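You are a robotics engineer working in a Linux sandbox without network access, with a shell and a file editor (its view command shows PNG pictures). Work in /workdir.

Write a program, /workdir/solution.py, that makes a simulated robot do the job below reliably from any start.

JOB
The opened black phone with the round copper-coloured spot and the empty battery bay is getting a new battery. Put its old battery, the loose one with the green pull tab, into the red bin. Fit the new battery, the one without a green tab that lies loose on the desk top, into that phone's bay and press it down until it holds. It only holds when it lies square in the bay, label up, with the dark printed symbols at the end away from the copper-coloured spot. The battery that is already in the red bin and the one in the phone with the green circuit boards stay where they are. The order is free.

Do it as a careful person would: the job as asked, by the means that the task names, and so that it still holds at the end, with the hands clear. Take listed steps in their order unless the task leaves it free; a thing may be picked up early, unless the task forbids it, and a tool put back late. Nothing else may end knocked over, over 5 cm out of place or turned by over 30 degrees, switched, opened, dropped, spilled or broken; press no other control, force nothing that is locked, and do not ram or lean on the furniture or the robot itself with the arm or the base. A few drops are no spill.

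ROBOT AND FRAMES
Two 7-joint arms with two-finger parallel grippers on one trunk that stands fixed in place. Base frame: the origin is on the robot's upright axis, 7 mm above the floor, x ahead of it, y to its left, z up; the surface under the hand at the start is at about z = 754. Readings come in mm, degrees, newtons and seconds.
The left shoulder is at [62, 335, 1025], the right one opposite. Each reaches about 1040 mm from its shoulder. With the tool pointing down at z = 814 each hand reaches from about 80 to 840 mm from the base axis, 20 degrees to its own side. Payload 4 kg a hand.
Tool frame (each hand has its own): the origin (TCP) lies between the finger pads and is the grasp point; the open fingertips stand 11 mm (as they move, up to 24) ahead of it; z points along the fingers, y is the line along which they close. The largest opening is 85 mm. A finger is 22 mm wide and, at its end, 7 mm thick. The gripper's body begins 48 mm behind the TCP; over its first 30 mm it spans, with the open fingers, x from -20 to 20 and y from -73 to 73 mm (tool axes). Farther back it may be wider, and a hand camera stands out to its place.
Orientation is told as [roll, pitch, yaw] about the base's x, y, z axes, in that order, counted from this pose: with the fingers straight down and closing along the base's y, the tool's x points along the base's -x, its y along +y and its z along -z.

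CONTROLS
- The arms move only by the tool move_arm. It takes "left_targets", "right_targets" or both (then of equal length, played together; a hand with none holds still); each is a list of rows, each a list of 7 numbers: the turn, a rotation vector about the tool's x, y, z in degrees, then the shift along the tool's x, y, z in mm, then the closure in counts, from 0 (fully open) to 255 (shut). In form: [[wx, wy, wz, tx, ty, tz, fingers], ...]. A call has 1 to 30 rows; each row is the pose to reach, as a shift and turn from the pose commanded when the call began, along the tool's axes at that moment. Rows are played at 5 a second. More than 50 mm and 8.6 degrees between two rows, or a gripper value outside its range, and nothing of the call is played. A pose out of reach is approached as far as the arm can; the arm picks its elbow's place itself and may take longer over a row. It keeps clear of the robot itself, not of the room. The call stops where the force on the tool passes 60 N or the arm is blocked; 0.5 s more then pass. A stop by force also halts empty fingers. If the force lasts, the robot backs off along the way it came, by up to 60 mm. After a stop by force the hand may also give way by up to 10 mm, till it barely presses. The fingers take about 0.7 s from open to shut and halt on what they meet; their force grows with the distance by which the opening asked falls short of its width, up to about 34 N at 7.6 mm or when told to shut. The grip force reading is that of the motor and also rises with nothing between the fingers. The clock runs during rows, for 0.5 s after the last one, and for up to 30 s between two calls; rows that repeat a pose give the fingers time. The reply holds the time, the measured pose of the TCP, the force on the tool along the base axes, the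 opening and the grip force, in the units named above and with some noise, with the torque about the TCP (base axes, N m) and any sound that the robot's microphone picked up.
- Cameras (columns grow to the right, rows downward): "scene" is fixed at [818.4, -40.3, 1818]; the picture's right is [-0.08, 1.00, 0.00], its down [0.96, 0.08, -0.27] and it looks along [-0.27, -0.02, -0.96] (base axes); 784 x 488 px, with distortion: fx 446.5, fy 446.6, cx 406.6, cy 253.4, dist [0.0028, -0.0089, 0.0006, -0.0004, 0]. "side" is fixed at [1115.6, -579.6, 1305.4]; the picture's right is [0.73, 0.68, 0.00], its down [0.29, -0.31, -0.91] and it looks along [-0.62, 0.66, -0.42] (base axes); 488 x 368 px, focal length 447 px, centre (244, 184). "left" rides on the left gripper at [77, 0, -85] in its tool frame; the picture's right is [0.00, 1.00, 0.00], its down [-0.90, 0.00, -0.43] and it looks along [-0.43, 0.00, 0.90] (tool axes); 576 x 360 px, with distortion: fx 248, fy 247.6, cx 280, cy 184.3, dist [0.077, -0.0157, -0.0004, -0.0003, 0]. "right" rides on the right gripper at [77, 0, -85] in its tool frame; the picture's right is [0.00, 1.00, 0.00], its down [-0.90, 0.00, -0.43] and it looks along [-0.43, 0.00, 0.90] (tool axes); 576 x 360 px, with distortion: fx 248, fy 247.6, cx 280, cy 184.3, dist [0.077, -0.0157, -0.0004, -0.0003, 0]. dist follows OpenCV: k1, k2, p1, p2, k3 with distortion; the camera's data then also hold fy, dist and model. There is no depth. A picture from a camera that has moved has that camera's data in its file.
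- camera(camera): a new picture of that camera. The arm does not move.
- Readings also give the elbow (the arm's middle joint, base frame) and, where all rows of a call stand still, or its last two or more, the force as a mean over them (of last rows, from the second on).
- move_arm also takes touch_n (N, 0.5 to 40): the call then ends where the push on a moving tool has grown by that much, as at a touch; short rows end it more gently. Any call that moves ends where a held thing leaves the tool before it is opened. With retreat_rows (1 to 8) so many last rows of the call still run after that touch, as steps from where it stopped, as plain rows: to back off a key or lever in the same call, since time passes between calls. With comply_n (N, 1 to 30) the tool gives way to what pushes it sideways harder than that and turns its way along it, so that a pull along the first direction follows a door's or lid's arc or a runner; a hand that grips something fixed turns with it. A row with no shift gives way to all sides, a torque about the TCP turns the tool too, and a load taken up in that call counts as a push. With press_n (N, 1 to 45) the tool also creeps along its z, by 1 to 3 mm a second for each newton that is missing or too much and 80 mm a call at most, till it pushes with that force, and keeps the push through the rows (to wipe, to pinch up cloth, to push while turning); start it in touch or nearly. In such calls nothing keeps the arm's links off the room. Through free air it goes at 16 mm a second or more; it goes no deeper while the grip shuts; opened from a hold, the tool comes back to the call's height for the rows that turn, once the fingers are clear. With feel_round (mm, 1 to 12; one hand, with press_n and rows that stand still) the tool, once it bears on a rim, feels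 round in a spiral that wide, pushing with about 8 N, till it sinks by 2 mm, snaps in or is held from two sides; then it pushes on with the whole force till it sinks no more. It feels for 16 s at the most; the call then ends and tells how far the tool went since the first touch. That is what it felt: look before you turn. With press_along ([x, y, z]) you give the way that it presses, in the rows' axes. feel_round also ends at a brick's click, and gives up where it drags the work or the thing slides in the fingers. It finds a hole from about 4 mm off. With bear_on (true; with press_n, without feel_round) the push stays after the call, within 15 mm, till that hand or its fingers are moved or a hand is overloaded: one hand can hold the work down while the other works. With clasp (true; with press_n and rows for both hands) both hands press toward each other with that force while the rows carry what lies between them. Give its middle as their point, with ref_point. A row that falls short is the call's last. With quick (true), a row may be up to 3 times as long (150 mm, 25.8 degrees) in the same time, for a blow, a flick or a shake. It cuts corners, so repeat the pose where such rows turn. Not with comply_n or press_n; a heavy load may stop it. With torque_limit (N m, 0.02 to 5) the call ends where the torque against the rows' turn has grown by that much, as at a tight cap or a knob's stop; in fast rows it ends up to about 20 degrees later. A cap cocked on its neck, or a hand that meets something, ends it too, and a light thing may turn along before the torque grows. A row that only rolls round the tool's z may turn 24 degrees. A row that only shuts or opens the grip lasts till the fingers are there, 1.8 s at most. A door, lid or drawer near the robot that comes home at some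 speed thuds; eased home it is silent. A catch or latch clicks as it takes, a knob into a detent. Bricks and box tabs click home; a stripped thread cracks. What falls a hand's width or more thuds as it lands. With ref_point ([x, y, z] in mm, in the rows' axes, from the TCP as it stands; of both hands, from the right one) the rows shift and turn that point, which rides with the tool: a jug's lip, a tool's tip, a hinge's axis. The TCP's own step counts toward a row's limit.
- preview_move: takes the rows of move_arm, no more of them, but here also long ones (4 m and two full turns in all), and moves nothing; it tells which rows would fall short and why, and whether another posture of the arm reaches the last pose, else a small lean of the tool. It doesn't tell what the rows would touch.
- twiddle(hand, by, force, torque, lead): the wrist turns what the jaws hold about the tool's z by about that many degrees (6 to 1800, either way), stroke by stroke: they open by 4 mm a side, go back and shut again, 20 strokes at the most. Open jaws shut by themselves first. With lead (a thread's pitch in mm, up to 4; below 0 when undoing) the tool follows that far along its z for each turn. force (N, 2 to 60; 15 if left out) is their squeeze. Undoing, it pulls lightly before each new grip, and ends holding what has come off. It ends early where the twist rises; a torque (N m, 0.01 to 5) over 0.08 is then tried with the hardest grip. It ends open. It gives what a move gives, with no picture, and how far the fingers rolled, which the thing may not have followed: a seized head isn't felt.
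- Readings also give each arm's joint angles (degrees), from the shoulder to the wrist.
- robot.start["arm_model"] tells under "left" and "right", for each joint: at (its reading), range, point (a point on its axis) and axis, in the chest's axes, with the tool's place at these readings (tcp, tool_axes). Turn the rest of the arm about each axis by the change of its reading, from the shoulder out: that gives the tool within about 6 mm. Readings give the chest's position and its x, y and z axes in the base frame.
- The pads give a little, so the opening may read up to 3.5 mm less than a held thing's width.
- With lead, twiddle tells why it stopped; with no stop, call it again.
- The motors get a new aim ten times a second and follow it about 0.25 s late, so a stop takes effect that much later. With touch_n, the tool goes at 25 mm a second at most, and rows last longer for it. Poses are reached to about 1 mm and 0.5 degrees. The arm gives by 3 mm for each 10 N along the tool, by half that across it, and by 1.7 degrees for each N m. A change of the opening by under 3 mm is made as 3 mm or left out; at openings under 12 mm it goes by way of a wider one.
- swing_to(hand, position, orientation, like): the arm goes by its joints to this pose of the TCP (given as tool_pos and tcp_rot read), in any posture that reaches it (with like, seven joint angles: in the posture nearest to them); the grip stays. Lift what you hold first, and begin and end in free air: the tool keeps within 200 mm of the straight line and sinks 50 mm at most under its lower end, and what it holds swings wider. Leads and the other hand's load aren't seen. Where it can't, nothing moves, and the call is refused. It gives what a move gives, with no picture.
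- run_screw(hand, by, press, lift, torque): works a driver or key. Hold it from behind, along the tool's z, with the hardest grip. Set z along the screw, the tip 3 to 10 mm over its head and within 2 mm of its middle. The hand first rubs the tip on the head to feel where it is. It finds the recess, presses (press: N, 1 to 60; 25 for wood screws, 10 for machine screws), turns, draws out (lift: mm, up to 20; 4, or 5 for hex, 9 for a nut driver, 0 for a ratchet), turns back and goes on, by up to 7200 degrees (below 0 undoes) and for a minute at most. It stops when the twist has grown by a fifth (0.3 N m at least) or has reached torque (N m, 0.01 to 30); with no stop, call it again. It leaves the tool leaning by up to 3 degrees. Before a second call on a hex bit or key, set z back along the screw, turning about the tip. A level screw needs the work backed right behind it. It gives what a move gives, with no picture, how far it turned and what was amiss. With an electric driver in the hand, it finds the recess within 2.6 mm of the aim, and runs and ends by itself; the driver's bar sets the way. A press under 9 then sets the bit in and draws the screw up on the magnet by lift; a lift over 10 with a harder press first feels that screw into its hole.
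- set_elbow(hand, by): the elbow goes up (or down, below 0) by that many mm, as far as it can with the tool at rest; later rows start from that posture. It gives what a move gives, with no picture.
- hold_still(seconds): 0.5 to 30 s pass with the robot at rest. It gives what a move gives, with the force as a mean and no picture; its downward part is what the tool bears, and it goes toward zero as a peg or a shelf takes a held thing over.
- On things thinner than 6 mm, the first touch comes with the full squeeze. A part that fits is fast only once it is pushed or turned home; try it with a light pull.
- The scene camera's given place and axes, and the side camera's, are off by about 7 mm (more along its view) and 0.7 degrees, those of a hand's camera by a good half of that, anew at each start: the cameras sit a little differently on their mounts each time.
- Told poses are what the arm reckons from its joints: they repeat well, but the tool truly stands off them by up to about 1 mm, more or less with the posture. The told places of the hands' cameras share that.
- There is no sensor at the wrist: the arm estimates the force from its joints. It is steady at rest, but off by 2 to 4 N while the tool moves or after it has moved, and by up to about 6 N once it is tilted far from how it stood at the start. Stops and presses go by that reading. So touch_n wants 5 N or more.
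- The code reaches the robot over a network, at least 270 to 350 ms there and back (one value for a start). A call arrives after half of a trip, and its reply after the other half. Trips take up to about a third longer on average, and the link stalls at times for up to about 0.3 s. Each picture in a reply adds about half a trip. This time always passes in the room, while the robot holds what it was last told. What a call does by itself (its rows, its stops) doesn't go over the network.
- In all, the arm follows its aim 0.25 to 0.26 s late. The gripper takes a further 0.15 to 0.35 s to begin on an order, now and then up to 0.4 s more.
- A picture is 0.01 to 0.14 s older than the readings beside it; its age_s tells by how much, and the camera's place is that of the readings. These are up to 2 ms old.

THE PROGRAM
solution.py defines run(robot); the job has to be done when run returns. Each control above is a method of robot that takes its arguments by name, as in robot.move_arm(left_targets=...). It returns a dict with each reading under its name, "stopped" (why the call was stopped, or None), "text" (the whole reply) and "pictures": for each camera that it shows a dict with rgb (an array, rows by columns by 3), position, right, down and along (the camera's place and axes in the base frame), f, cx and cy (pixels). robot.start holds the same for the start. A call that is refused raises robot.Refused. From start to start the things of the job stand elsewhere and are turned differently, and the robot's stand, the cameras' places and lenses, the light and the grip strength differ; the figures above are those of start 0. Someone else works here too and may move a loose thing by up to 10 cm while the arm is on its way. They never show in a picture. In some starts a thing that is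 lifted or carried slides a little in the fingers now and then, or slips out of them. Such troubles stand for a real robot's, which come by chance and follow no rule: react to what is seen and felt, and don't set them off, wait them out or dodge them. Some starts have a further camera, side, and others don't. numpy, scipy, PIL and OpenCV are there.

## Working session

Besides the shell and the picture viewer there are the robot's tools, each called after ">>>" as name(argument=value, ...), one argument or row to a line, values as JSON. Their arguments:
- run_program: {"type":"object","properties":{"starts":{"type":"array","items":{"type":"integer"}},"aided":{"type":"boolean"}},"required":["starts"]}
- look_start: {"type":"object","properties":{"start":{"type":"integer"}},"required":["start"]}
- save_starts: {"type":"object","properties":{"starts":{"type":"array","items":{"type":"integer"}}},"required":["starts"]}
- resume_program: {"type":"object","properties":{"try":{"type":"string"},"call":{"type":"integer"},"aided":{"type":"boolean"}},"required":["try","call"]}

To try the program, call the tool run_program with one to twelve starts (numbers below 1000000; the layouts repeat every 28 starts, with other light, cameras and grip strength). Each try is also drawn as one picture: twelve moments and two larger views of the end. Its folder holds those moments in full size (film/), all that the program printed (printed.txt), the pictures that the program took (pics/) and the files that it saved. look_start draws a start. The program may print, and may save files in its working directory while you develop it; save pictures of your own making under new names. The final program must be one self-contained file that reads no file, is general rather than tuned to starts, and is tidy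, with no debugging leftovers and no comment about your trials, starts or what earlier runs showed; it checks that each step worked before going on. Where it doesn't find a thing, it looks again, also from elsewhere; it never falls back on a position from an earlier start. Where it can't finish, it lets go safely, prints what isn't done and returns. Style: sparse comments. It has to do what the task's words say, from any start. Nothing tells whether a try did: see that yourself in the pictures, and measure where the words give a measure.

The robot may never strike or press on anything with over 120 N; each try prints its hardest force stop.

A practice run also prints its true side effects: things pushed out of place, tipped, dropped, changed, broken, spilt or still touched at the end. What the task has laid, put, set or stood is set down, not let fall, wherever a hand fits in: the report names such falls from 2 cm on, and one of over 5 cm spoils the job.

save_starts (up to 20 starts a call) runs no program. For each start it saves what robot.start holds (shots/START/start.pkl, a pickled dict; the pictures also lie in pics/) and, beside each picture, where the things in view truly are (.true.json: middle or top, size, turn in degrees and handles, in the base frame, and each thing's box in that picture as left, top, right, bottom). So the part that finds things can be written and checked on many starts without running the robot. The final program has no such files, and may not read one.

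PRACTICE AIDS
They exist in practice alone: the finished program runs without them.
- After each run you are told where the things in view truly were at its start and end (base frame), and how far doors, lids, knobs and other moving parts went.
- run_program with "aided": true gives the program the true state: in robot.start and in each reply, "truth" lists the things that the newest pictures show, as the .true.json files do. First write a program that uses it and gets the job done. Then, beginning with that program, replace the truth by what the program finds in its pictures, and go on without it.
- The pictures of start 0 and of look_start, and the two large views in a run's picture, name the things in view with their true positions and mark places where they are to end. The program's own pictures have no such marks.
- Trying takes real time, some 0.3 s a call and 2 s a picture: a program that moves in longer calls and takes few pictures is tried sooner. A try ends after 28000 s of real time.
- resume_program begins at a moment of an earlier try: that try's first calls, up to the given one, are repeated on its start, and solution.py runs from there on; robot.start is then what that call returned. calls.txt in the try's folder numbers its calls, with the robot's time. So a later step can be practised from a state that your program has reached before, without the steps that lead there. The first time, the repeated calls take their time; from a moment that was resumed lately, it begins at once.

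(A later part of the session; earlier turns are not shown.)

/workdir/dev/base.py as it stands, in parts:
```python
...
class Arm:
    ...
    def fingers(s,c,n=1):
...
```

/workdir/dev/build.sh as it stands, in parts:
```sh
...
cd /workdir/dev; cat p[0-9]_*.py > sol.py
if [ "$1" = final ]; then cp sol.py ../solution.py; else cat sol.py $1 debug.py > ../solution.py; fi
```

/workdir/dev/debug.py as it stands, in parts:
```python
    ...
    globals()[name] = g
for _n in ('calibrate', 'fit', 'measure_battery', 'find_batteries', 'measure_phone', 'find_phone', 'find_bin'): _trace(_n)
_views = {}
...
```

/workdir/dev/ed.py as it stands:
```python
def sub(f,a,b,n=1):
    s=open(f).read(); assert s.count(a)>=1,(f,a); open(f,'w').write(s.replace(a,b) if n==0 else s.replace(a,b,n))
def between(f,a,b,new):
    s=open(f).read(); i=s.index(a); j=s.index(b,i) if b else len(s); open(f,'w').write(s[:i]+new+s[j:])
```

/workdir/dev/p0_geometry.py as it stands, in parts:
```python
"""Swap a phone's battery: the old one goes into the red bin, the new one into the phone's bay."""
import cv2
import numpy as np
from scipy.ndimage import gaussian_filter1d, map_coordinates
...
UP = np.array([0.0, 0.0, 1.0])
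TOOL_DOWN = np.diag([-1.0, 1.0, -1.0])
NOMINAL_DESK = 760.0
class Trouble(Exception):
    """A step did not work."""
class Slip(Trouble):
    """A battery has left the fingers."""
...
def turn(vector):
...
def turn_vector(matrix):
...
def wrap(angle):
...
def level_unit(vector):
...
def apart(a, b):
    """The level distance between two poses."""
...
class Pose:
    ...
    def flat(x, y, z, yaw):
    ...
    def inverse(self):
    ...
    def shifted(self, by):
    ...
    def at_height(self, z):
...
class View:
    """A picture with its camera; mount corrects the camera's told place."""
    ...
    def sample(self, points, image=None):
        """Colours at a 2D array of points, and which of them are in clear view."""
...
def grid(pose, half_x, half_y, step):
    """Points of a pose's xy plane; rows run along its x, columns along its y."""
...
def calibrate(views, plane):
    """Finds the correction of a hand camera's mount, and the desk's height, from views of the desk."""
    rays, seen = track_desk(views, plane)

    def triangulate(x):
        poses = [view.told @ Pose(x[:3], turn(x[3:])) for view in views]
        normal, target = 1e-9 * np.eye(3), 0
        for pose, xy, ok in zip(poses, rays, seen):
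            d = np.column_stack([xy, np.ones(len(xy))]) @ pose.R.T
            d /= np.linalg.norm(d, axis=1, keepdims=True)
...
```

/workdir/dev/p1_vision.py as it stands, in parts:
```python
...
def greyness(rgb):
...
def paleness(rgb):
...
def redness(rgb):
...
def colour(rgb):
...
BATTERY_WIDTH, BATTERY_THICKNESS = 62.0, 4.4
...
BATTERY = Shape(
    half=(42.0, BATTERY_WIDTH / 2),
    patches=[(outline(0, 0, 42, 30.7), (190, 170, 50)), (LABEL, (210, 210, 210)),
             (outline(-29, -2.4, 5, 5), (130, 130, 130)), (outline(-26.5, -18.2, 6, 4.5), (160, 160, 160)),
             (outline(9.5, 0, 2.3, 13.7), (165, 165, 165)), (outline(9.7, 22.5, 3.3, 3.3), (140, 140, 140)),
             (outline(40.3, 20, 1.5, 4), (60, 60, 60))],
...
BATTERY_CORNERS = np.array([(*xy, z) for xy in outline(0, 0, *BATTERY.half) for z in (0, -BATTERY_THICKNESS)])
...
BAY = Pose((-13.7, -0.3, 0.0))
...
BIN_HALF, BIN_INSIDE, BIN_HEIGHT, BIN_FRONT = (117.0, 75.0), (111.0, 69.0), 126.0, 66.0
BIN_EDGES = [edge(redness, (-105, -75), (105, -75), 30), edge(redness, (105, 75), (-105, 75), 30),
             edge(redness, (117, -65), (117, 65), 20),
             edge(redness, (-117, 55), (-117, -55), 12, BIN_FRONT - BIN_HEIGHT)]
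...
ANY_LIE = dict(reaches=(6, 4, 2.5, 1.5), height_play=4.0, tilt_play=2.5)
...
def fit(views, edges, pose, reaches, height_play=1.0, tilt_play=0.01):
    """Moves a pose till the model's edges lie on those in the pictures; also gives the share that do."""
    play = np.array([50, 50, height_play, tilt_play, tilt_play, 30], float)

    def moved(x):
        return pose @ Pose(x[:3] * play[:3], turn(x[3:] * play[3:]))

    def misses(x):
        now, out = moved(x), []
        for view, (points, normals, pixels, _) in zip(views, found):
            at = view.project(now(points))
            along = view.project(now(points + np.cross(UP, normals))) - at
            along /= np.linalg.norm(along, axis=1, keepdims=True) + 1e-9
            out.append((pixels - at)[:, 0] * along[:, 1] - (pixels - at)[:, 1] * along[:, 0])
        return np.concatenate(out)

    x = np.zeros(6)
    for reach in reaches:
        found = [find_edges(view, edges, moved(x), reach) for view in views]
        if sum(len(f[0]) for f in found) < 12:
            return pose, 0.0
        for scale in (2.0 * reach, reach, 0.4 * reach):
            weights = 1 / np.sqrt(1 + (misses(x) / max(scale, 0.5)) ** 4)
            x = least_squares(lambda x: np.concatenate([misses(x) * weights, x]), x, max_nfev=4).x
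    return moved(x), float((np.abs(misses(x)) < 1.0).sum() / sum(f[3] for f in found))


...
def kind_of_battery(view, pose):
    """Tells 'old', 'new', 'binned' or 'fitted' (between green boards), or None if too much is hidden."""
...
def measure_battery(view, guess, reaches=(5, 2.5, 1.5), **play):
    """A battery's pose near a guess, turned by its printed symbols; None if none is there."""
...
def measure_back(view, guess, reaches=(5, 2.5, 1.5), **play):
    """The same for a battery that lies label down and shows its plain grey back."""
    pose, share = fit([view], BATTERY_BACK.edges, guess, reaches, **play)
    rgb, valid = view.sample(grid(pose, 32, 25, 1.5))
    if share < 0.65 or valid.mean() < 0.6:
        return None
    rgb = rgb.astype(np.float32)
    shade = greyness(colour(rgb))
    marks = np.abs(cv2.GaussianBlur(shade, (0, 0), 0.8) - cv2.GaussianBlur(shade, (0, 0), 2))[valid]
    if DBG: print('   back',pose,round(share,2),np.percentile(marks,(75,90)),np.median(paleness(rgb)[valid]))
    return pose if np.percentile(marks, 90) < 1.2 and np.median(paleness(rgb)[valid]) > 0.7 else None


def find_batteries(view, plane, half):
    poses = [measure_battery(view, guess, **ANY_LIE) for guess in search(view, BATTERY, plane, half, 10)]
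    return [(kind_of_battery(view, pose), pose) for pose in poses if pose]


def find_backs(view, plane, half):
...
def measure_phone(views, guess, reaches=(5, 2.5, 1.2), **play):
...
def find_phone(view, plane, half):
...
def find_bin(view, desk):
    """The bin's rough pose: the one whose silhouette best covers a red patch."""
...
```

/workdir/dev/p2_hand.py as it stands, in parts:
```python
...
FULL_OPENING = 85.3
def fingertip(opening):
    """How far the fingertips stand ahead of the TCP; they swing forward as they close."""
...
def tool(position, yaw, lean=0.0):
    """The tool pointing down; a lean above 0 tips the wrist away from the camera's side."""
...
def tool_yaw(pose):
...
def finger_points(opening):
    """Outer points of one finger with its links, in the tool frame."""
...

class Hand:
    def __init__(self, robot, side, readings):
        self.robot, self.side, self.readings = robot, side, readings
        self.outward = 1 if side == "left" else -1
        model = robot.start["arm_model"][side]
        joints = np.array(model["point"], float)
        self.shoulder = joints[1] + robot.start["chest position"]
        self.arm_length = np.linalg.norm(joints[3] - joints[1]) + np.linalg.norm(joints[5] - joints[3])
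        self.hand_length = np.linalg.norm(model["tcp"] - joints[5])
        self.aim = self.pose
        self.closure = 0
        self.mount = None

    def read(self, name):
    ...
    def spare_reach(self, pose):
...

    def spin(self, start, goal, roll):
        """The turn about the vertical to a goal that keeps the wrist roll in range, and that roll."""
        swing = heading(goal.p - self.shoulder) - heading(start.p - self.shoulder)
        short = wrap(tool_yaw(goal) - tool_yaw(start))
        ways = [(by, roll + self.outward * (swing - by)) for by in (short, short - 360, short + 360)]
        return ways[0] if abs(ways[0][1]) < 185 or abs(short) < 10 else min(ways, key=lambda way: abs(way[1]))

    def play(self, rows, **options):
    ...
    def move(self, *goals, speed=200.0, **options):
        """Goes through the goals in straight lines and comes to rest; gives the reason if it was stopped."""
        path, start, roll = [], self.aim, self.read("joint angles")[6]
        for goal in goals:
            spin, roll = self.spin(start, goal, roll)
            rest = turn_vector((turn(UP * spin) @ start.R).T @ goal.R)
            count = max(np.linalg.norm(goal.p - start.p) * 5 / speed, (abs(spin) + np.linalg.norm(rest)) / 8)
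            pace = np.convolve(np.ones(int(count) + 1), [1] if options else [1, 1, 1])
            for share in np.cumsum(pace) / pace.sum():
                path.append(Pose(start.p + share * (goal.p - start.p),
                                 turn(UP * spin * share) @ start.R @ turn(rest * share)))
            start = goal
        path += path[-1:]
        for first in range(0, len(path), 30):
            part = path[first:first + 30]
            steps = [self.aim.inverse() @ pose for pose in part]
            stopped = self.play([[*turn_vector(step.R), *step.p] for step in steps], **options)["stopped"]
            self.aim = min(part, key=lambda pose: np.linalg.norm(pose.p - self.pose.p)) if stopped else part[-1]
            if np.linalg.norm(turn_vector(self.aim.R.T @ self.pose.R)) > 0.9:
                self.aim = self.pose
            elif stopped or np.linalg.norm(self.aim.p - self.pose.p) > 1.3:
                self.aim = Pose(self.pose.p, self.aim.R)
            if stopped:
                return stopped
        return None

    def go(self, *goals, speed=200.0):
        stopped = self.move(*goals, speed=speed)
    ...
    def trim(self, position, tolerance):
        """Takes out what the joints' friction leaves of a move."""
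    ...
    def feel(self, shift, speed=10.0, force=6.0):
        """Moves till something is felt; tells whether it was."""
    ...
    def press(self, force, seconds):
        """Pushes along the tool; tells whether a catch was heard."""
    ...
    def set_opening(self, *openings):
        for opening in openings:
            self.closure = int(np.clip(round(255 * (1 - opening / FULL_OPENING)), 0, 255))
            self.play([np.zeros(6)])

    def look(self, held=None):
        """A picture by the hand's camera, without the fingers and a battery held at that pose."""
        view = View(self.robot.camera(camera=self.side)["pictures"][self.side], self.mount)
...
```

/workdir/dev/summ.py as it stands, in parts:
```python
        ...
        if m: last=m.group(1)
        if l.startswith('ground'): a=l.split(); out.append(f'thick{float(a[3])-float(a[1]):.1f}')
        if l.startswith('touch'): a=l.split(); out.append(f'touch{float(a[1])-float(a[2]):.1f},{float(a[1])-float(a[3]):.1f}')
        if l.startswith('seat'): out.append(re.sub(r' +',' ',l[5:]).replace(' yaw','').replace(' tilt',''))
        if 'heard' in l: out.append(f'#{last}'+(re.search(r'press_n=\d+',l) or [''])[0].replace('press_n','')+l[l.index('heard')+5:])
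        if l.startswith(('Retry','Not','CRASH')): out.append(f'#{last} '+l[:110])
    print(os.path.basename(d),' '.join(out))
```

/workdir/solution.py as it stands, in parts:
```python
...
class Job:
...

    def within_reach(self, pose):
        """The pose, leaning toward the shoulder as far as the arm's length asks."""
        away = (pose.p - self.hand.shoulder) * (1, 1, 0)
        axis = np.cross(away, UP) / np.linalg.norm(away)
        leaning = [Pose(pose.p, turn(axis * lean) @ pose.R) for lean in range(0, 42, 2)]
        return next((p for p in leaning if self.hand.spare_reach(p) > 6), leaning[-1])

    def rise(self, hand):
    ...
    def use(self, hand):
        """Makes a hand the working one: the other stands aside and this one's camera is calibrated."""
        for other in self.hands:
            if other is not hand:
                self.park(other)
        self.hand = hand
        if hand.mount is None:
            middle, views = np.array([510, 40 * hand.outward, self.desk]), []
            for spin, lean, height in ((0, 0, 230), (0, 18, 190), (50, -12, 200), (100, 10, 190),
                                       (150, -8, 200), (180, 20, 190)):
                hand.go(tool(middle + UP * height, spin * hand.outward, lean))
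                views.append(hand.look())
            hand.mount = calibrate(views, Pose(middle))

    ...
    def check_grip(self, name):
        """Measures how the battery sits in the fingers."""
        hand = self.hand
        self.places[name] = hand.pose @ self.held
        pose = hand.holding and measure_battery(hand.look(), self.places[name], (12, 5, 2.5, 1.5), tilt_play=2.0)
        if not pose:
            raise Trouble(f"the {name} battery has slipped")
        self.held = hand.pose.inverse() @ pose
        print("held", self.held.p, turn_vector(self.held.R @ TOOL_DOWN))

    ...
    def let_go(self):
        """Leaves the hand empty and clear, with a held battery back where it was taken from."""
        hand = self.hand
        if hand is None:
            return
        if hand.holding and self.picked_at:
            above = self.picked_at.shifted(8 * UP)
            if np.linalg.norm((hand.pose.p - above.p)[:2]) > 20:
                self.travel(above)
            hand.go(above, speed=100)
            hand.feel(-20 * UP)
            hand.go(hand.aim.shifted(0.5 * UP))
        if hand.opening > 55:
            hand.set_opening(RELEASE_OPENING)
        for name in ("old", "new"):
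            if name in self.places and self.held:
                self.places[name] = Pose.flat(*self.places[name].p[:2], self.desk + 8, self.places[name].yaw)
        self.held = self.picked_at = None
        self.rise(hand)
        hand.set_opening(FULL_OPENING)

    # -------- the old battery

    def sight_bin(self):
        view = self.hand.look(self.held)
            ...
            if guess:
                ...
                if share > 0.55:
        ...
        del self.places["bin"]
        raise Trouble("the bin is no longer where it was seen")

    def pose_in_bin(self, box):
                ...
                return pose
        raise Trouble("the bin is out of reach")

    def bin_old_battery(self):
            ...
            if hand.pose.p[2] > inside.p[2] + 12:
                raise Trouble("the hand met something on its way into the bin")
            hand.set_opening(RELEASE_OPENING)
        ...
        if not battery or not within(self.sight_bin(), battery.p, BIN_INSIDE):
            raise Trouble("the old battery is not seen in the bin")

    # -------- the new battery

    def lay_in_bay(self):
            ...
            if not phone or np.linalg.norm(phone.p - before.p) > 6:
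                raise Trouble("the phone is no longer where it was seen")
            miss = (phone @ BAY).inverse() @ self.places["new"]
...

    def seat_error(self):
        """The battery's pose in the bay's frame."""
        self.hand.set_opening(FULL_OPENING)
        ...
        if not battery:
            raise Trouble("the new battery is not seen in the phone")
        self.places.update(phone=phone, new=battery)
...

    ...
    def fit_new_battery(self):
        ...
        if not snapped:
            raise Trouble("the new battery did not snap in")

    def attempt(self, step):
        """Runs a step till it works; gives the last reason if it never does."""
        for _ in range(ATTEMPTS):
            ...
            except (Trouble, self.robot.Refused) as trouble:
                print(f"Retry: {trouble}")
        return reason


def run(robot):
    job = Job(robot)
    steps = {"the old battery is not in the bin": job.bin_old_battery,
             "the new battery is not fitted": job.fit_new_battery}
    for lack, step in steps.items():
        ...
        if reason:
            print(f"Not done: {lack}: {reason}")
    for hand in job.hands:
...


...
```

```bash
cd /workdir/dev; python3 - <<'E'
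from ed import *
f='p1_vision.py'
between(f,'''    if share < 0.65 or valid.mean() < 0.6:''','def find_batteries','''    if share < 0.78 or valid.mean() < 0.6:
        return None
    rgb = rgb.astype(np.float32)
    shade = greyness(colour(rgb))
    marks = np.abs(cv2.GaussianBlur(shade, (0, 0), 0.8) - cv2.GaussianBlur(shade, (0, 0), 2))[valid]
    plain = np.percentile(marks, 75) < 1.5 and np.median(paleness(rgb)[valid]) > 0.75
    return pose if plain and not measure_battery(view, pose, **ANY_LIE) else None


''')
open(f,'a').write('''
def has_bin_moved(before, after, box):
    """Whether the later of two fixed views shows red round the bin where there was none."""
    points = grid(box.shifted(-UP * BIN_HEIGHT / 2), BIN_HALF[0] + 120, BIN_HALF[1] + 120, 2.0)
    was, now = (redness(cv2.blur(view.sample(points)[0], (3, 3)).astype(np.float32)) for view in (before, after))
    near_red = cv2.dilate((was > 70).astype(np.uint8), np.ones((3, 3), np.uint8))
    return np.count_nonzero((now > 120) & (near_red == 0)) > 80


def clearance(box, points):
    """The least distance of points from the bin, taken as a solid block."""
    local = box.inverse()(points)
    outside = np.column_stack([np.abs(local[:, :2]) - BIN_HALF, local[:, 2]])
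    outside[np.abs(local[:, 1]) < BIN_INSIDE[1] - 8, 2] += BIN_HEIGHT - BIN_FRONT
    return float(outside.max(1).min())

''')
sub(f,'''    outside[np.abs(local[:, 1]) < BIN_INSIDE[1] - 8, 2] += BIN_HEIGHT - BIN_FRONT
''','''    in_mouth = (local[:, 0] < 0) & (np.abs(local[:, 1]) < BIN_INSIDE[1] - 8)
    outside[in_mouth, 2] += BIN_HEIGHT - BIN_FRONT
''')
sub(f,'taken as a solid block."""','taken as a block with a notch over its front wall."""')
f='p2_hand.py'
sub(f,'''class Hand:
''','''def hand_points(opening):
    """Outer points of the whole hand with its cameras, in the tool frame."""
    finger = finger_points(opening)
    finger = np.linspace(finger[:-2], finger[2:], 5).reshape(-1, 3)
    body = [turn(UP * angle) @ (radius, 0, z) for angle in range(0, 360, 20)
            for radius, z in ((36, -90), (40, -120), (46, -145))]
    cameras = [(x, y, z) for x, z in ((40, -95), (60, -85), (76, -80), (92, -78), (100, -105)) for y in (-16, 0, 16)]
    return np.vstack([finger, finger * (1, -1, 1), body, cameras])


def tip_points(opening):
    return np.array([(x, y * opening / 2, fingertip(opening)) for x in (-11, 11) for y in (-1, 1)])


def with_tips_at(spot, yaw, lean, opening):
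    """The tool pose whose fingertips just reach down to the origin of a frame."""
    local = tool((0, 0, 0), yaw, lean)
    tips = local(tip_points(opening))
    return spot @ local.shifted(-np.array([*tips.mean(0)[:2], tips[:, 2].min()]))


class Hand:
''')
sub(f,'''(abs(spin) + np.linalg.norm(rest)) / 8)''','''(abs(spin) + np.linalg.norm(rest)) / 8.0)''')
between(f,'''        for first in range(0, len(path), 30):''','''    def go(''','''        for first in range(0, len(path), 30):
            part = path[first:first + 30]
            steps = [self.aim.inverse() @ pose for pose in part]
            stopped = self.play([[*turn_vector(step.R), *step.p] for step in steps], **options)["stopped"]
            self.aim = min(part, key=lambda pose: np.linalg.norm(pose.p - self.pose.p)) if stopped else part[-1]
            if stopped or np.linalg.norm(self.aim.p - self.pose.p) > 10:
                break
        if np.linalg.norm(turn_vector(self.aim.R.T @ self.pose.R)) > 0.9:
            self.aim = self.pose
        elif stopped or np.linalg.norm(self.aim.p - self.pose.p) > 1.3:
            self.aim = Pose(self.pose.p, self.aim.R)
        return stopped

''')
E
cat > p3_job.py <<'E'

# ---------------------------------------------------------------- the job

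READY_OPENING, RELEASE_OPENING = 69.0, 67.0
GRIP_STEPS = (65.7, 62.4, 59.0, 52.0)
GRIP_PLACES = (0, -20, 20)
TRAVEL_HEIGHT, CARRY_HEIGHT = 200.0, 25.0
TURNING_ROOM = 100.0
TITLES = {"old": "the old battery", "new": "the new battery", "phone": "the phone", "bin": "the bin"}


def within(frame, point, half):
    return bool(np.all(np.abs(frame.inverse()(point)[:2]) < half))


def grip_pose(battery, flip, lean, along, opening):
    face = battery if battery.tilt > 1.5 else Pose.flat(*battery.p, battery.yaw)
    return with_tips_at(face @ Pose((along, 0, 0)), flip, lean, opening)


def lies_square(seat):
    return np.abs(seat.p[:2]).max() < 3 and abs(seat.yaw) < 5 and seat(BATTERY_CORNERS)[:, 2].max() < 2.8


class Job:
    def __init__(self, robot):
        self.robot = robot
        readings = dict(robot.start)
        self.hands = [Hand(robot, side, readings) for side in ("left", "right")]
        self.hand = None
        self.desk = NOMINAL_DESK
        self.places = {}
        self.measured, self.dropped, self.label_down = set(), set(), set()
        self.fitted = []
        self.bin_view = None
        self.held = None
        self.trail = []
        self.barred = []

    # -------- getting about

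    def rise(self, hand):
        if hand.pose.p[2] < self.desk + TRAVEL_HEIGHT - 25:
            heights = np.linspace(hand.aim.p[2], self.desk + TRAVEL_HEIGHT - 15, 3)[1:]
            hand.go(*[hand.within_reach(hand.aim.at_height(z)) for z in heights], speed=150)

    def travel(self, pose):
        self.rise(self.hand)
        self.hand.go(self.hand.within_reach(pose.at_height(self.desk + TRAVEL_HEIGHT)))

    def park(self, hand):
        rest = np.array([340, 300 * hand.outward, NOMINAL_DESK + 370])
        if np.linalg.norm(hand.pose.p - rest) > 20:
            self.rise(hand)
            hand.go(tool(rest, tool_yaw(hand.aim)))

    def use(self, hand):
        """Makes a hand the working one: the other stands aside and this one's camera is calibrated."""
        for other in self.hands:
            if other is not hand:
                self.park(other)
        self.hand = hand
        if hand.mount is None:
            middle, views = np.array([510, 40 * hand.outward, self.desk]), []
            for spin, lean, height in ((0, 0, 230), (0, 18, 190), (50, -12, 200), (100, 10, 190),
                                       (150, -8, 200), (180, 20, 190)):
                hand.go(tool(middle + UP * height, spin * hand.outward, lean))
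                views.append(hand.look())
            hand.mount, tops = calibrate(views, Pose(middle))
            self.desk = tops - BATTERY_THICKNESS

    def nearest_hand(self, *poses):
        return max(self.hands, key=lambda hand: 80 * (hand is self.hand) + min(
            hand.spare_reach(tool(pose.p, 0)) for pose in poses))

    # -------- looking

    def scene(self):
        return View(self.robot.camera(camera="scene")["pictures"]["scene"])

    def find(self, view, name, near, half):
        plane = Pose((*near.p[:2], self.desk + 7))
        if name == "bin":
            return find_bin(view, self.desk)
        if name == "phone":
            return find_phone(view, plane, half)
        found = find_batteries(view, plane, half)
        if name == "new" and "bin" in self.places:
            found = [(kind, pose) for kind, pose in found if not within(self.places["bin"], pose.p, BIN_INSIDE)]
        if name == "new" and name in self.dropped:
            # It may have come to lie on the green boards, so the other phone's battery is told by its place.
            poses = [pose for kind, pose in found if kind != "old" and not any(
                apart(pose, other) < 8 and abs(pose.p[2] - other.p[2]) < 5 for other in self.fitted)]
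        else:
            poses = [pose for kind, pose in found if kind == name]
        if "new" not in self.dropped:
            self.fitted += [pose for kind, pose in found if kind == "fitted"]
        return min(poses, key=lambda pose: apart(pose, near), default=None)

    def survey(self, name):
        """Places at which a thing shows in views of the whole desk, from above and then by hand."""
        def views():
            for hand in self.hands:
                self.park(hand)
            yield self.scene()
            for hand in reversed(self.hands):
                for x, y in ((430, 20), (610, 20), (560, 200)):
                    self.use(hand)
                    self.rise(hand)
                    hand.go(tool((x, y * hand.outward, self.desk + 230), 180, 22))
                    yield hand.look()

        return filter(None, (self.find(view, name, Pose((580, 0, 0)), 380) for view in views()))

    def leads(self, name):
        if name in self.places:
            yield self.places[name]
        for self.places[name] in self.survey(name):
            yield self.places[name]
        raise Trouble(f"{TITLES[name]} was not found")

    def place_of(self, name):
        return next(self.leads(name))

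    def measure(self, view, name, guess, **play):
        if name == "phone":
            return measure_phone([view], guess, height_play=3.0)
        if name in self.label_down:
            return measure_back(view, guess, **(ANY_LIE | play))
        pose = measure_battery(view, guess, **(ANY_LIE | play))
        return None if pose and name == "new" and kind_of_battery(view, pose) == "old" else pose

    def locate(self, name):
        """Finds a battery or the phone by the hand's camera, from several sides if need be."""
        for lead in self.leads(name):
            self.use(self.nearest_hand(lead))
            hand, backs = self.hand, []
            for shift in ((0, 0), (-90, 0), (-20, 80), (-20, -80)):
                above = tool(lead.p + (*shift, 0), tool_yaw(hand.aim))
                self.travel(above @ Pose((-40, 0, 0)))
                view = hand.look()
                pose = self.find(view, name, lead, 150)
                self.label_down.discard(name)
                if not pose and name in self.dropped:
                    earlier, seen = backs, find_backs(view, Pose((*lead.p[:2], self.desk + 7)), 130)
                    backs = earlier + seen
                    pose = next((back for back in seen if any(apart(back, other) < 8 for other in earlier)
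                                 and apart(back, self.place_of("phone")) > 45), None)
                    self.label_down.add(name)
                if pose:
                    self.places[name] = pose
                    return pose

    def close_in(self, name, stand, heights):
        """Comes down over a thing in steps, measuring it anew at each."""
        hand = self.hand
        self.travel(stand(self.places[name]))
        for height in heights:
            goal = hand.within_reach(stand(self.places[name]).shifted(height * UP))
            if height > BIN_HEIGHT:
                hand.go(goal)
            elif hand.move(goal, speed=25, touch_n=8):
                self.barred.append(goal)
                raise Trouble(f"the hand met something on its way to {TITLES[name]}")
            pose = self.measure(hand.look(), name, self.places[name])
            if not pose:
                raise Trouble(f"{TITLES[name]} is no longer where it was seen")
            self.places[name] = pose
        return pose

    # -------- picking up

    def is_free(self, hand, pose, opening):
        return hand.spare_reach(pose.shifted(25 * UP)) > 4 and min(
            clearance(self.places["bin"], pose(hand_points(opening))),
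            clearance(self.places["bin"], pose(hand_points(max(opening, BATTERY_WIDTH))))) > 2

    def plan_grip(self, name, battery):
        """The hand, the end over which its camera stands and its lean; None if no grip is in reach."""
        box, options = self.places["bin"], []
        for hand, flip, lean in product(self.hands, (0, 180), (0, 5, -5, 10, -10, 16, -16, 22, -22)):
            poses = [grip_pose(battery, flip, lean, along, READY_OPENING) for along in GRIP_PLACES]
            free = [self.is_free(hand, pose, READY_OPENING) for pose in poses]
            camera_ahead = level_unit(poses[0].R[:, 0]) @ level_unit(box.p - battery.p)
            cost = abs(lean) / 8 + 1.5 * (hand is not self.hand) + (not free[0]) + 0.2 * free.count(False)
            cost += 0.4 * (-camera_ahead if name == "old" else camera_ahead)
            cost += 3 * sum(apart(poses[0], pose) < 20 and poses[0].R[:, 0] @ pose.R[:, 0] > 0 for pose in self.barred)
            if any(free):
                options.append((cost, (hand, flip, lean)))
        return min(options, key=lambda option: option[0], default=(0, None))[1]

    def reach_round(self, battery, flip, lean, along):
        """Lowers the open fingers beside a battery; gives the side on which one was held up, or 0."""
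        hand = self.hand
        start = grip_pose(battery, flip, lean, along, READY_OPENING)
        normal = start.R @ turn((0, -lean, 0)) @ -UP
        hand.go(start.shifted(12 * normal), speed=60)
        hand.set_opening(READY_OPENING)
        torque = hand.read("torque")
        hand.feel(-20 * normal)
        slope = abs(start.R[2, 1])
        depth = (start.p - hand.pose.p) @ normal
        side = np.cross(start.R[:, 1], normal) @ (hand.read("torque") - torque)
        print("depth", round(depth, 1), "slope", round(slope, 2), "side", round(side, 2), flip, lean, along)
        if depth + 10 * min(slope, 0.15) < 2.0:
            hand.go(start.shifted(12 * normal), speed=60)
            return 1 if side > 0 else -1
        depth = min(depth - 0.5 + 3 * slope, BATTERY_THICKNESS)
        grip = grip_pose(battery, flip, lean, along, BATTERY_WIDTH).shifted(-depth * normal)
        hand.go(grip)
        hand.trim(grip.p, (0.9, 0.9, 0.4))
        return 0

    def drag(self, name, shift):
        """Slides a battery with the shut fingertips."""
        hand, battery = self.hand, self.places[name]
        spot = Pose(battery((0.4 * level_unit(shift @ battery.R) * (*BATTERY.half, 0))))
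        poses = [with_tips_at(spot, tool_yaw(hand.aim) + spin, lean, 0)
                 for lean in (0, 12, -12, 24, -24) for spin in (0, 30, -30, 60, -60, 90, -90, 135, -135, 180)]
        pose = next((pose for pose in poses if self.is_free(hand, pose, 0)), None)
        if not pose:
            raise Trouble(f"{TITLES[name]} lies out of reach")
        if abs(wrap(tool_yaw(pose) - tool_yaw(hand.aim))) > 10 or apart(pose, hand.aim) > 45:
            self.travel(pose)
        hand.set_opening(0)
        hand.move(pose.shifted(8 * UP), speed=25, touch_n=8)
        if not hand.feel(-16 * UP) or abs(hand.pose.p[2] - pose.p[2]) > 4:
            raise Trouble(f"the fingertips did not meet {TITLES[name]}")
        hand.move(hand.aim.shifted(shift), speed=15, press_n=7)
        self.places[name] = battery.shifted(shift)

    def pick(self, name):
        battery, box = self.places[name], self.places["bin"]
        plan = self.plan_grip(name, battery)
        if not plan:
            self.drag(name, -30 * box.R[:, 0])
            raise Trouble(f"{TITLES[name]} lay where no hand could grip it")
        hand, flip, lean = plan
        self.use(hand)

        def stand(pose):
            return grip_pose(pose, flip, lean, places(pose)[0], READY_OPENING)

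        def places(pose):
            free = [along for along in GRIP_PLACES
                    if self.is_free(hand, grip_pose(pose, flip, lean, along, READY_OPENING), READY_OPENING)]
            if not free:
                raise Trouble(f"there is no room to grip {TITLES[name]}")
            return free

        hand.set_opening(FULL_OPENING)
        battery = self.close_in(name, stand, (135, 55, 18))
        for along in places(battery):
            side = self.reach_round(battery, flip, lean, along)
            if not side:
                hand.set_opening(*GRIP_STEPS)
                break
        if not hand.holding:
            hand.set_opening(READY_OPENING)
            hand.go(hand.aim.shifted(25 * UP), speed=60)
            again = self.measure(hand.look(), name, battery)
            if again:
                self.places[name] = again
                self.drag(name, 18 * level_unit(-side * hand.aim.R[:, 1] if side else again.R[:, 2]))
            raise Trouble(f"the fingers did not get round {TITLES[name]}")
        self.held, self.trail = hand.pose.inverse() @ battery, [hand.aim]
        self.check_grip(name)
        lifted = max(self.hover(hand.aim, CARRY_HEIGHT), hand.aim.shifted(12 * UP), key=lambda pose: pose.p[2])
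        self.carry(name, lifted, speed=60)

    # -------- carrying

    def load_points(self):
        return np.vstack([hand_points(RELEASE_OPENING), self.held(BATTERY_CORNERS)])

    def hover(self, pose, height):
        """The tool pose at which the hand with its battery clears the desk by that height."""
        for _ in range(2):
            pose = self.hand.within_reach(pose)
            pose = pose.shifted(UP * (self.desk + height - pose(self.load_points())[:, 2].min()))
        return pose

    def check_grip(self, name):
        """Measures how the battery sits in the fingers."""
        hand = self.hand
        self.places[name] = hand.pose @ self.held
        if not hand.holding:
            self.dropped.add(name)
            raise Slip(f"{TITLES[name]} slipped out of the fingers")
        pose = self.measure(hand.look(), name, self.places[name], reaches=(10, 5, 2.5, 1.5), height_play=1.5)
        if pose:
            self.places[name], self.held = pose, hand.pose.inverse() @ pose
            print("held", self.held.p, turn_vector(self.held.R @ TOOL_DOWN))
        elif name == "new":
            raise Trouble(f"{TITLES[name]} has shifted in the fingers")

    def carry(self, name, *goals, speed=100.0):
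        try:
            self.hand.go(*goals, speed=speed)
            self.trail += goals
        finally:
            self.check_grip(name)

    def way_from_bin(self):
        """A straight step back to where the hand has room to turn, if it has none."""
        box, aim = self.places["bin"], self.hand.aim
        if not within(box, aim.p, np.add(BIN_HALF, TURNING_ROOM)):
            return []
        return [aim.shifted(-(box.inverse()(aim.p)[0] + BIN_HALF[0] + TURNING_ROOM) * box.R[:, 0])]

    def release(self):
        self.hand.set_opening(RELEASE_OPENING)
        self.held = None

    def let_go(self):
        """Leaves the hand empty and clear, with a held battery back where it was taken from."""
        hand = self.hand
        if hand is None:
            return
        if self.held and hand.holding:
            hand.move(*self.trail[:0:-1], self.trail[0].shifted(8 * UP), speed=100)
            if hand.holding and hand.feel(UP * (self.desk - hand.aim.p[2])):
                hand.move(hand.aim.shifted(0.5 * UP))
        if 45 < hand.opening < RELEASE_OPENING - 1:
            self.release()
        self.held = None
        self.rise(hand)
        hand.set_opening(FULL_OPENING)

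    # -------- the old battery

    def measure_bin(self):
        for hand in self.hands:
            self.park(hand)
        self.bin_view = self.scene()
        for box in self.leads("bin"):
            self.use(self.nearest_hand(self.place_of("old")))
            hand, seen = self.hand, []
            for back, spin in ((50, 30), (35, 45), (70, 15), (20, 30)):
                self.travel(tool(box((-back, 0, 0)), box.yaw + 180 - spin * hand.outward, 18))
                view = hand.look()
                pose, share = fit([view], BIN_EDGES, box.at_height(self.desk + BIN_HEIGHT), (30, 12, 4, 2))
                if share > 0.55 and fit([view], BIN_EDGES[2:], pose, (2,))[1] > 0.4:
                    box = self.places["bin"] = pose
                    if any(apart(pose, other) < 4 and abs(pose.yaw - other.yaw) < 2 for other in seen):
                        self.measured.add("bin")
                        return
                    seen.append(pose)

    def way_into_bin(self):
        """Over the low front wall; the knuckles are as wide as the bin, so the hand goes in turned."""
        hand, box, options = self.hand, self.places["bin"], []
        for spin in range(15, 45, 5):
            for lean in range(8, 36):
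                pose = tool(box((-46, 0, 0)), box.yaw + 180 - spin * hand.outward, lean)
                points = box.inverse()(pose(self.load_points()))
                height = points[:, 2] - points[:, 2].min()
                across, low = points[height < BIN_HEIGHT, 1], points[height < BIN_FRONT, 0]
                pose = pose.shifted(box.R @ (16 - BIN_INSIDE[0] - low.min(), -(across.max() + across.min()) / 2,
                                             BIN_FRONT + 10 - BIN_HEIGHT - points[:, 2].min()))
                if hand.spare_reach(pose) > 6:
                    options.append((np.ptp(across) + 0.3 * lean, pose))
                    break
        if not options:
            raise Trouble("the bin is out of reach")
        over = min(options, key=lambda option: option[0])[1]
        print("entry", [round(o[0]) for o in options], box.inverse() @ over)
        before = [tool(box((-BIN_HALF[0] - gap, 0, 0)), tool_yaw(over)) for gap in (TURNING_ROOM, 70)]
        return self.hover(before[0], CARRY_HEIGHT), self.hover(before[1], BIN_FRONT + 10), over

    def put_in_bin(self):
        hand = self.hand
        before, raised, over = self.way_into_bin()
        self.carry("old", *self.way_from_bin(), before)
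        if has_bin_moved(self.bin_view, self.scene(), self.places["bin"]):
            self.measured.remove("bin")
            del self.places["bin"]
            raise Trouble("the bin is no longer where it was seen")
        before, raised, over = self.way_into_bin()
        self.carry("old", raised, over)
        if not hand.feel(-(BIN_FRONT - 5) * UP, speed=25, force=8):
            hand.feel(-25 * UP)
        self.check_grip("old")
        if hand.pose.p[2] > over.p[2] - BIN_FRONT + 10:
            raise Trouble("the hand met something on its way into the bin")
        self.release()
        self.dropped.add("old")

    def bin_old_battery(self):
        if "bin" not in self.measured:
            self.measure_bin()
        if not within(self.places["bin"], self.locate("old").p, BIN_INSIDE):
            self.pick("old")
            self.put_in_bin()
            self.let_go()
            if not within(self.places["bin"], self.locate("old").p, BIN_INSIDE):
                raise Trouble("the old battery is not seen in the bin")

    # -------- the new battery

    def lay_in_bay(self):
        hand, phone = self.hand, self.places["phone"]
        self.carry("new", *self.way_from_bin(), self.hover(phone @ BAY @ self.held.inverse(), CARRY_HEIGHT))
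        for gap in (8, 1.5, 0, 0, 0, 0):
            tips = self.held.inverse()(tip_points(BATTERY_WIDTH))[:, 2].min()
            target = (phone @ BAY).shifted((gap + max(3.5, 0.2 - tips)) * UP)
            miss = target.inverse() @ self.places["new"]
            if gap or abs(miss.yaw) > 1 or miss.tilt > 1.5:
                self.carry("new", target @ self.held.inverse(), speed=60)
            else:
                self.carry("new", hand.aim.shifted(0.75 * (target.p - self.places["new"].p)))
            before, phone = phone, self.measure(hand.look(self.held), "phone", phone)
            if not phone and gap > 5:
                phone = before
            if not phone:
                self.measured.remove("phone")
                raise Trouble("the phone is no longer where it was seen")
            self.places["phone"] = phone
            miss = (phone @ BAY).inverse() @ self.places["new"]
            print("miss", miss)
            if not gap and np.abs(miss.p[:2]).max() < 0.5 and abs(miss.yaw) < 1:
                break
        self.release()
        hand.go(hand.aim.shifted(15 * UP), speed=60)

    def look_at_seat(self):
        """The battery's pose in the bay's frame."""
        hand, bay = self.hand, self.places["phone"] @ BAY
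        yaw = min((bay.yaw, bay.yaw + 180), key=lambda yaw: abs(wrap(yaw - tool_yaw(hand.aim))))
        if hand.aim.p[2] > bay.p[2] + 80:
            self.travel(tool(bay.p, yaw))
        hand.go(tool(bay.p + 36 * UP, yaw), speed=100)
        hand.set_opening(FULL_OPENING)
        view = hand.look()
        phone = measure_phone([view], self.places["phone"])
        battery = phone and self.measure(view, "new", phone @ BAY, reaches=(10, 5, 2.5, 1.5))
        if not battery:
            self.measured.remove("phone")
            raise Trouble("the new battery is not seen in the phone")
        self.places.update(phone=phone, new=battery)
        print("seat", (phone @ BAY).inverse() @ battery)
        return (phone @ BAY).inverse() @ battery

    def press_home(self):
        hand = self.hand
        hand.set_opening(0)
        if not hand.feel(-20 * UP):
            raise Trouble("the fingertips did not meet the new battery")
        snapped = any(hand.press(force, 2.0) for force in (12, 22, 33, 45))
        hand.move(hand.aim.shifted(12 * UP), speed=40)
        return snapped

    def fit_new_battery(self):
        self.place_of("bin")
        if "phone" not in self.measured:
            self.use(self.nearest_hand(self.place_of("new"), self.place_of("phone")))
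            self.locate("phone")
            self.close_in("phone", lambda pose: tool(pose.p, pose.yaw), (135, 50))
            self.measured.add("phone")
        seat = (self.places["phone"] @ BAY).inverse() @ self.locate("new")
        if "new" in self.label_down:
            raise Trouble("the new battery lies label down")
        if not (np.abs(seat.p).max() < 6 and lies_square(self.look_at_seat())):
            self.pick("new")
            self.lay_in_bay()
            if not lies_square(self.look_at_seat()):
                raise Trouble("the new battery does not lie square in the bay")
        snapped = self.press_home()
        seat = self.look_at_seat()
        if not lies_square(seat) or not (snapped or seat.p[2] < -0.2):
            raise Trouble("the new battery did not snap in")

    def attempt(self, step):
        """Runs a step till it works; gives the last reason if it never does."""
        reasons = []
        while len(reasons) < 20:
            try:
                return step()
            except (Trouble, self.robot.Refused) as trouble:
                reasons.append(str(trouble))
                hopeless = not isinstance(trouble, Slip) and reasons.count(reasons[-1]) >= 5
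                print(f"Retry: {trouble}")
            with suppress(Trouble, self.robot.Refused):
                self.let_go()
            if hopeless:
                break
        return reasons[-1]


def run(robot):
    job = Job(robot)
    steps = {"the old battery is not in the bin": job.bin_old_battery,
             "the new battery is not fitted": job.fit_new_battery}
    for lack, step in steps.items():
        reason = job.attempt(step)
        if reason:
            print(f"Not done: {lack}: {reason}")
    for hand in job.hands:
        with suppress(Trouble, robot.Refused):
            job.park(hand)
E
python3 - <<'E'
from ed import *
sub('p0_geometry.py','import cv2\n','from contextlib import suppress\nfrom itertools import product\n\nimport cv2\n')
sub('p0_geometry.py',"and the desk's height, from views of the desk","and the height of the flat things on the desk")
f='p2_hand.py'
sub(f,'''    def spin(''','''    def within_reach(self, pose):
        """The pose, leaning toward the shoulder as far as the arm's length asks."""
        axis = np.cross(level_unit(pose.p - self.shoulder), UP)
        leaning = [Pose(pose.p, turn(axis * lean) @ pose.R) for lean in range(0, 46, 2)]
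        return next((p for p in leaning if self.spare_reach(p) > 4), leaning[-1])

    def spin(''')
sub(f,'''            self.closure = int(np.clip(round(255 * (1 - opening / FULL_OPENING)), 0, 255))
            self.play([np.zeros(6)])
''','''            closure = int(np.clip(round(255 * (1 - opening / FULL_OPENING)), 0, 255))
            if closure != self.closure or abs(self.opening - opening) > 3:
                self.closure = closure
                self.play([np.zeros(6)])
''')
sub(f,'''        self.closure = 0
''','''        self.closure = 0
''')
sub('debug.py',"'find_batteries', ","'find_batteries', 'find_backs', 'measure_back', 'has_bin_moved', ")
sub('summ.py','''    if l.startswith('ground'): a=l.split(); out.append(f'thick{float(a[3])-float(a[1]):.1f}')''','''    if l.startswith('depth'): a=l.split(); out.append(f'd{a[1]}/{a[3]}/{a[5]}({a[6]},{a[7]},{a[8]})')''')
sub('summ.py',"l[l.index('heard')+5:])","l[l.index('heard')+5:][:7])")
sub('summ.py',"l[:110])","l.replace('Retry: ','').replace('the ','').replace(' battery','').replace(' out of fingers','').replace('is no longer where it was seen','lost')[:80]+';')")
E
python3 --version; ./build.sh; python3 - <<'E'
from dv import *
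b=Pose((500,0,760),turn((5,8,30)))
for flip in (0,180):
  for lean in (0,15):
    s=grip_pose(b,flip,lean,10,69); print(s.R@turn((0,-lean,0))@-UP, b.R[:,2], b.inverse()(s(tip_points(69))).ravel())
E
python3 t_det.py 0 6
```

```text
Python 3.13.15
[ 0.15 -0.05  0.99] [ 0.15 -0.05  0.99] [ 21.  -34.5   0.   21.   34.5   0.   -1.  -34.5   0.   -1.   34.5   0. ]
[ 0.15 -0.05  0.99] [ 0.15 -0.05  0.99] [ 20.63 -34.5    0.    20.63  34.5    0.    -0.63 -34.5    5.69  -0.63  34.5    5.69]
[ 0.15 -0.05  0.99] [ 0.15 -0.05  0.99] [ -1.   34.5   0.   -1.  -34.5   0.   21.   34.5   0.   21.  -34.5   0. ]
[ 0.15 -0.05  0.99] [ 0.15 -0.05  0.99] [ -0.63  34.5    0.    -0.63 -34.5    0.    20.63  34.5    5.69  20.63 -34.5    5.69]
0 b4/-2 f4/-1 n5/-2 o4/-2 P5/-0 B3/-0 | f7/0 n10/2 o10/-2 P7/-1 B42/-0 | o6/-2 P5/-1 B67/-6 9.8
1 b7/-1 f13/0 n13/0 o12/0 P15/1 B8/1 | f5/1 n11/-1 o2/1 P6/1 B16/-0 | n364/-90 n151/-29 P4/0 B38/-2 9.4
2 b16/-1 f19/-1 n17/-1 o22/-3 P24/-0 B13/-1 | f8/0 n8/4 o11/1 P9/-0 B16/-0 | f2/-1 o4/-0 P3/-0 B31/-3 9.9
3 b3/-1 f4/0 n4/0 o0/-1 P4/0 B4/1 | b9/-1 f6/-0 n7/-3 o8/0 P7/-1 B642/-87 | n364/-90 n154/-30 P5/-0 B29/-8 9.4
4 b8/-1 f5/0 n6/-0 o9/-1 P5/1 B8/0 | ? n6/-2 o1/-1 P6/0 B18/-3 | f4/-2 o3/-1 P5/0 B25/-2 9.7
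5 b22/-1 f18/1 n18/0 o25/-1 P22/1 B17/2 | f4/0 n3/3 o2/1 P3/-0 B633/93 | ? f4/-1 n358/-91 P1/-0 B-- 9.0
```

>>> run_program(
  starts=[2,12,14],
  aided=true,
)

```text
start 2: the program ran to its end; ended at 32 s after 17 calls; force stops 0; side effects: none; picture: runs/012_start2/film.png
truly, at the start (base frame, mm): green-tab battery middle [535.0, 158.0, 755.0], turned -87.0 degrees; red battery bin middle [860.0, -38.0, 817.0], turned -88.0 degrees; opened black phone middle [423.0, 19.0, 758.0], turned -27.0 degrees; needle cap middle [551.0, -260.0, 870.0], turned -87.0 degrees; spirit bottle cap middle [610.0, 248.0, 858.0], turned -87.0 degrees; board cover middle [448.0, 68.0, 761.0], turned -27.0 degrees; cased phone middle [446.0, 257.0, 757.0], turned -100.0 degrees; green battery pull tab middle [543.0, 134.0, 758.0], turned to 7.9 degrees (shut 0.0, open 150.0); glass spirit bottle middle [610.0, 248.0, 807.0], turned -87.0 degrees; needle bottle middle [551.0, -260.0, 807.0], turned -87.0 degrees; steel tweezers middle [446.0, -196.0, 760.0], turned -65.0 degrees; tweezer leg middle [441.0, -204.0, 760.0], turned to -0.0 degrees (shut 0.0, open 4.0); flat pry tool middle [433.0, -245.0, 757.0], turned -61.0 degrees; precision screwdriver middle [523.0, 5.0, 761.0], turned -59.0 degrees; white phone plug middle [369.0, 312.0, 755.0], turned 96.0 degrees; grey back shell middle [461.0, -98.0, 759.0], turned -75.0 degrees
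truly, at the end (base frame, mm): green-tab battery middle [535.0, 158.0, 755.0], turned -87.0 degrees; red battery bin middle [860.0, -38.0, 817.0], turned -88.0 degrees; opened black phone middle [423.0, 19.0, 758.0], turned -27.0 degrees; precision screwdriver middle [523.0, 5.0, 761.0], turned -59.0 degrees; board cover middle [448.0, 68.0, 761.0], turned -27.0 degrees; SIM tray middle [475.0, -22.0, 756.0], turned -32.0 degrees; charging port middle [586.0, 35.0, 757.0], turned -68.0 degrees; charging port middle [585.0, 55.0, 757.0], turned -87.0 degrees; charging port middle [587.0, 16.0, 757.0], turned -104.0 degrees; charging port middle [584.0, 76.0, 757.0], turned -70.0 degrees; SIM card middle [471.0, -30.0, 756.0], turned -32.0 degrees; precision screwdriver swivel cap middle [554.0, -46.0, 762.0], turned to -0.0 degrees (shut 0.0, open 360.0); charging port middle [588.0, -3.0, 757.0], turned -83.0 degrees; camera bracket middle [570.0, -25.0, 756.0], turned -84.0 degrees; shield can middle [604.0, 33.0, 756.0], turned -84.0 degrees; shield can middle [604.0, 44.0, 756.0], turned -91.0 degrees
truly, parts that move: green battery pull tab turns from 0 (shut) to 150 (open) degrees: 7.9 at the start, 7.9 to 7.9 on the way, 7.9 at the end; tweezer leg turns from 0 (shut) to 4 (open) degrees: -0 at the start, -0 to -0 on the way, -0 at the end; precision screwdriver swivel cap turns from 0 (shut) to 360 (open) degrees: -0 at the start, -0 to -0 on the way, -0 at the end
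CRASH Traceback (most recent call last):

start 12: the program ran to its end; ended at 32 s after 17 calls; force stops 0; side effects: none; picture: runs/012_start12/film.png
truly, at the start (base frame, mm): green-tab battery middle [548.0, 184.0, 762.0], turned -93.0 degrees; red battery bin middle [851.0, -44.0, 825.0], turned -94.0 degrees; opened black phone middle [423.0, 58.0, 766.0], turned -33.0 degrees; spirit bottle cap middle [632.0, 266.0, 865.0], turned -93.0 degrees; board cover middle [453.0, 104.0, 769.0], turned -33.0 degrees; cased phone middle [469.0, 292.0, 765.0], turned -105.0 degrees; green battery pull tab middle [554.0, 160.0, 766.0], turned to 7.9 degrees (shut 0.0, open 150.0); needle cap middle [520.0, -233.0, 878.0], turned -93.0 degrees; glass spirit bottle middle [632.0, 266.0, 814.0], turned -93.0 degrees; speaker cover middle [385.0, 1.0, 769.0], turned -33.0 degrees; precision screwdriver middle [520.0, 34.0, 769.0], turned -65.0 degrees; SIM tray middle [470.0, 11.0, 764.0], turned -38.0 degrees; white phone plug middle [399.0, 355.0, 763.0], turned 90.0 degrees; SIM card middle [464.0, 4.0, 763.0], turned -38.0 degrees; grey phone case middle [484.0, 400.0, 765.0], turned -88.0 degrees; precision screwdriver swivel cap middle [545.0, -21.0, 770.0], turned to -0.0 degrees (shut 0.0, open 360.0)
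truly, at the end (base frame, mm): green-tab battery middle [548.0, 184.0, 762.0], turned -93.0 degrees; red battery bin middle [851.0, -44.0, 825.0], turned -94.0 degrees; opened black phone middle [423.0, 58.0, 766.0], turned -33.0 degrees; precision screwdriver middle [520.0, 34.0, 769.0], turned -65.0 degrees; SIM tray middle [470.0, 11.0, 764.0], turned -38.0 degrees; precision screwdriver swivel cap middle [545.0, -21.0, 770.0], turned to -0.0 degrees (shut 0.0, open 360.0); SIM card middle [464.0, 4.0, 763.0], turned -38.0 degrees; camera bracket middle [564.0, -1.0, 764.0], turned -90.0 degrees; board cover middle [453.0, 104.0, 769.0], turned -33.0 degrees; charging port middle [585.0, 38.0, 764.0], turned -110.0 degrees; charging port middle [584.0, 19.0, 764.0], turned -89.0 degrees; charging port middle [586.0, 57.0, 764.0], turned -74.0 degrees; charging port middle [587.0, 76.0, 764.0], turned -93.0 degrees; shield can middle [603.0, 53.0, 764.0], turned -90.0 degrees; charging port middle [588.0, 97.0, 764.0], turned -76.0 degrees; shield can middle [605.0, 64.0, 764.0], turned -97.0 degrees
truly, parts that move: green battery pull tab turns from 0 (shut) to 150 (open) degrees: 7.9 at the start, 7.9 to 7.9 on the way, 7.9 at the end; precision screwdriver swivel cap turns from 0 (shut) to 360 (open) degrees: -0 at the start, -0 to -0 on the way, -0 at the end; tweezer leg turns from 0 (shut) to 4 (open) degrees: -0 at the start, -0 to -0 on the way, -0 at the end; lamp boom turns from 0 (shut) to 100 (open) degrees: 100 at the start, 100 to 100 on the way, 100 at the end; heat plate dial turns from 0 (shut) to 240 (open) degrees: 0 at the start, 0 to 0 on the way, 0 at the end
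CRASH Traceback (most recent call last):

start 14: the program ran to its end; ended at 32 s after 17 calls; force stops 0; side effects: none; picture: runs/012_start14/film.png
truly, at the start (base frame, mm): green-tab battery middle [517.0, 173.0, 763.0], turned -84.0 degrees; red battery bin middle [855.0, -1.0, 826.0], turned -85.0 degrees; opened black phone middle [415.0, 28.0, 767.0], turned -24.0 degrees; needle cap middle [560.0, -242.0, 879.0], turned -84.0 degrees; spirit bottle cap middle [587.0, 268.0, 866.0], turned -84.0 degrees; board cover middle [437.0, 78.0, 770.0], turned -24.0 degrees; cased phone middle [422.0, 266.0, 766.0], turned -96.0 degrees; speaker cover middle [387.0, -34.0, 770.0], turned -24.0 degrees; white phone plug middle [342.0, 317.0, 764.0], turned 99.0 degrees; green battery pull tab middle [527.0, 150.0, 767.0], turned to 7.9 degrees (shut 0.0, open 150.0); steel tweezers middle [451.0, -186.0, 768.0], turned -62.0 degrees; tweezer leg middle [447.0, -194.0, 768.0], turned to -0.0 degrees (shut 0.0, open 4.0)
truly, at the end (base frame, mm): green-tab battery middle [517.0, 173.0, 763.0], turned -84.0 degrees; red battery bin middle [855.0, -1.0, 826.0], turned -85.0 degrees; opened black phone middle [415.0, 28.0, 767.0], turned -24.0 degrees; precision screwdriver middle [515.0, 20.0, 770.0], turned -56.0 degrees; SIM tray middle [470.0, -10.0, 765.0], turned -29.0 degrees; precision screwdriver swivel cap middle [549.0, -29.0, 771.0], turned to -0.0 degrees (shut 0.0, open 360.0); charging port middle [576.0, 54.0, 765.0], turned -65.0 degrees; charging port middle [578.0, 35.0, 765.0], turned -100.0 degrees; board cover middle [437.0, 78.0, 770.0], turned -24.0 degrees; charging port middle [574.0, 74.0, 765.0], turned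 -83.0 degrees; camera bracket middle [564.0, -7.0, 765.0], turned -81.0 degrees; charging port middle [580.0, 17.0, 765.0], turned -79.0 degrees; SIM card middle [465.0, -18.0, 765.0], turned -29.0 degrees; charging port middle [572.0, 95.0, 765.0], turned -66.0 degrees; shield can middle [594.0, 53.0, 765.0], turned -80.0 degrees; shield can middle [594.0, 64.0, 765.0], turned -87.0 degrees
truly, parts that move: green battery pull tab turns from 0 (shut) to 150 (open) degrees: 7.9 at the start, 7.9 to 7.9 on the way, 7.9 at the end; tweezer leg turns from 0 (shut) to 4 (open) degrees: -0 at the start, -0 to -0 on the way, -0 at the end; left mouse button slides from 0 (shut) to 1 (open) mm: -0 at the start, -0 to -0 on the way, -0 at the end; right mouse button slides from 0 (shut) to 1 (open) mm: -0 at the start, -0 to -0 on the way, -0 at the end; precision screwdriver swivel cap turns from 0 (shut) to 360 (open) degrees: -0 at the start, -0 to -0 on the way, -0 at the end
CRASH Traceback (most recent call last):
```

```bash
cd /workdir; python3 dev/summ.py 12 12
```

```text
012_start12 #17 CRASH Traceback (most recent call last):;
012_start14 #17 CRASH Traceback (most recent call last):;
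012_start2 #17 CRASH Traceback (most recent call last):;
```

```bash
cd /workdir; tail -8 runs/012_start2/log.txt | cut -c1-200
```

```text
  File "solution.py", line 789, in use
    hand.mount, tops = calibrate(views, Pose(middle))
                       ~~~~~~~~~^^^^^^^^^^^^^^^^^^^^^
  File "solution.py", line 1254, in g
    if depth[0] == 0: print('   ', name, r if name != 'calibrate' else (r.p, turn_vector(r.R)))
                                                                        ^^^
AttributeError: 'tuple' object has no attribute 'p'
```

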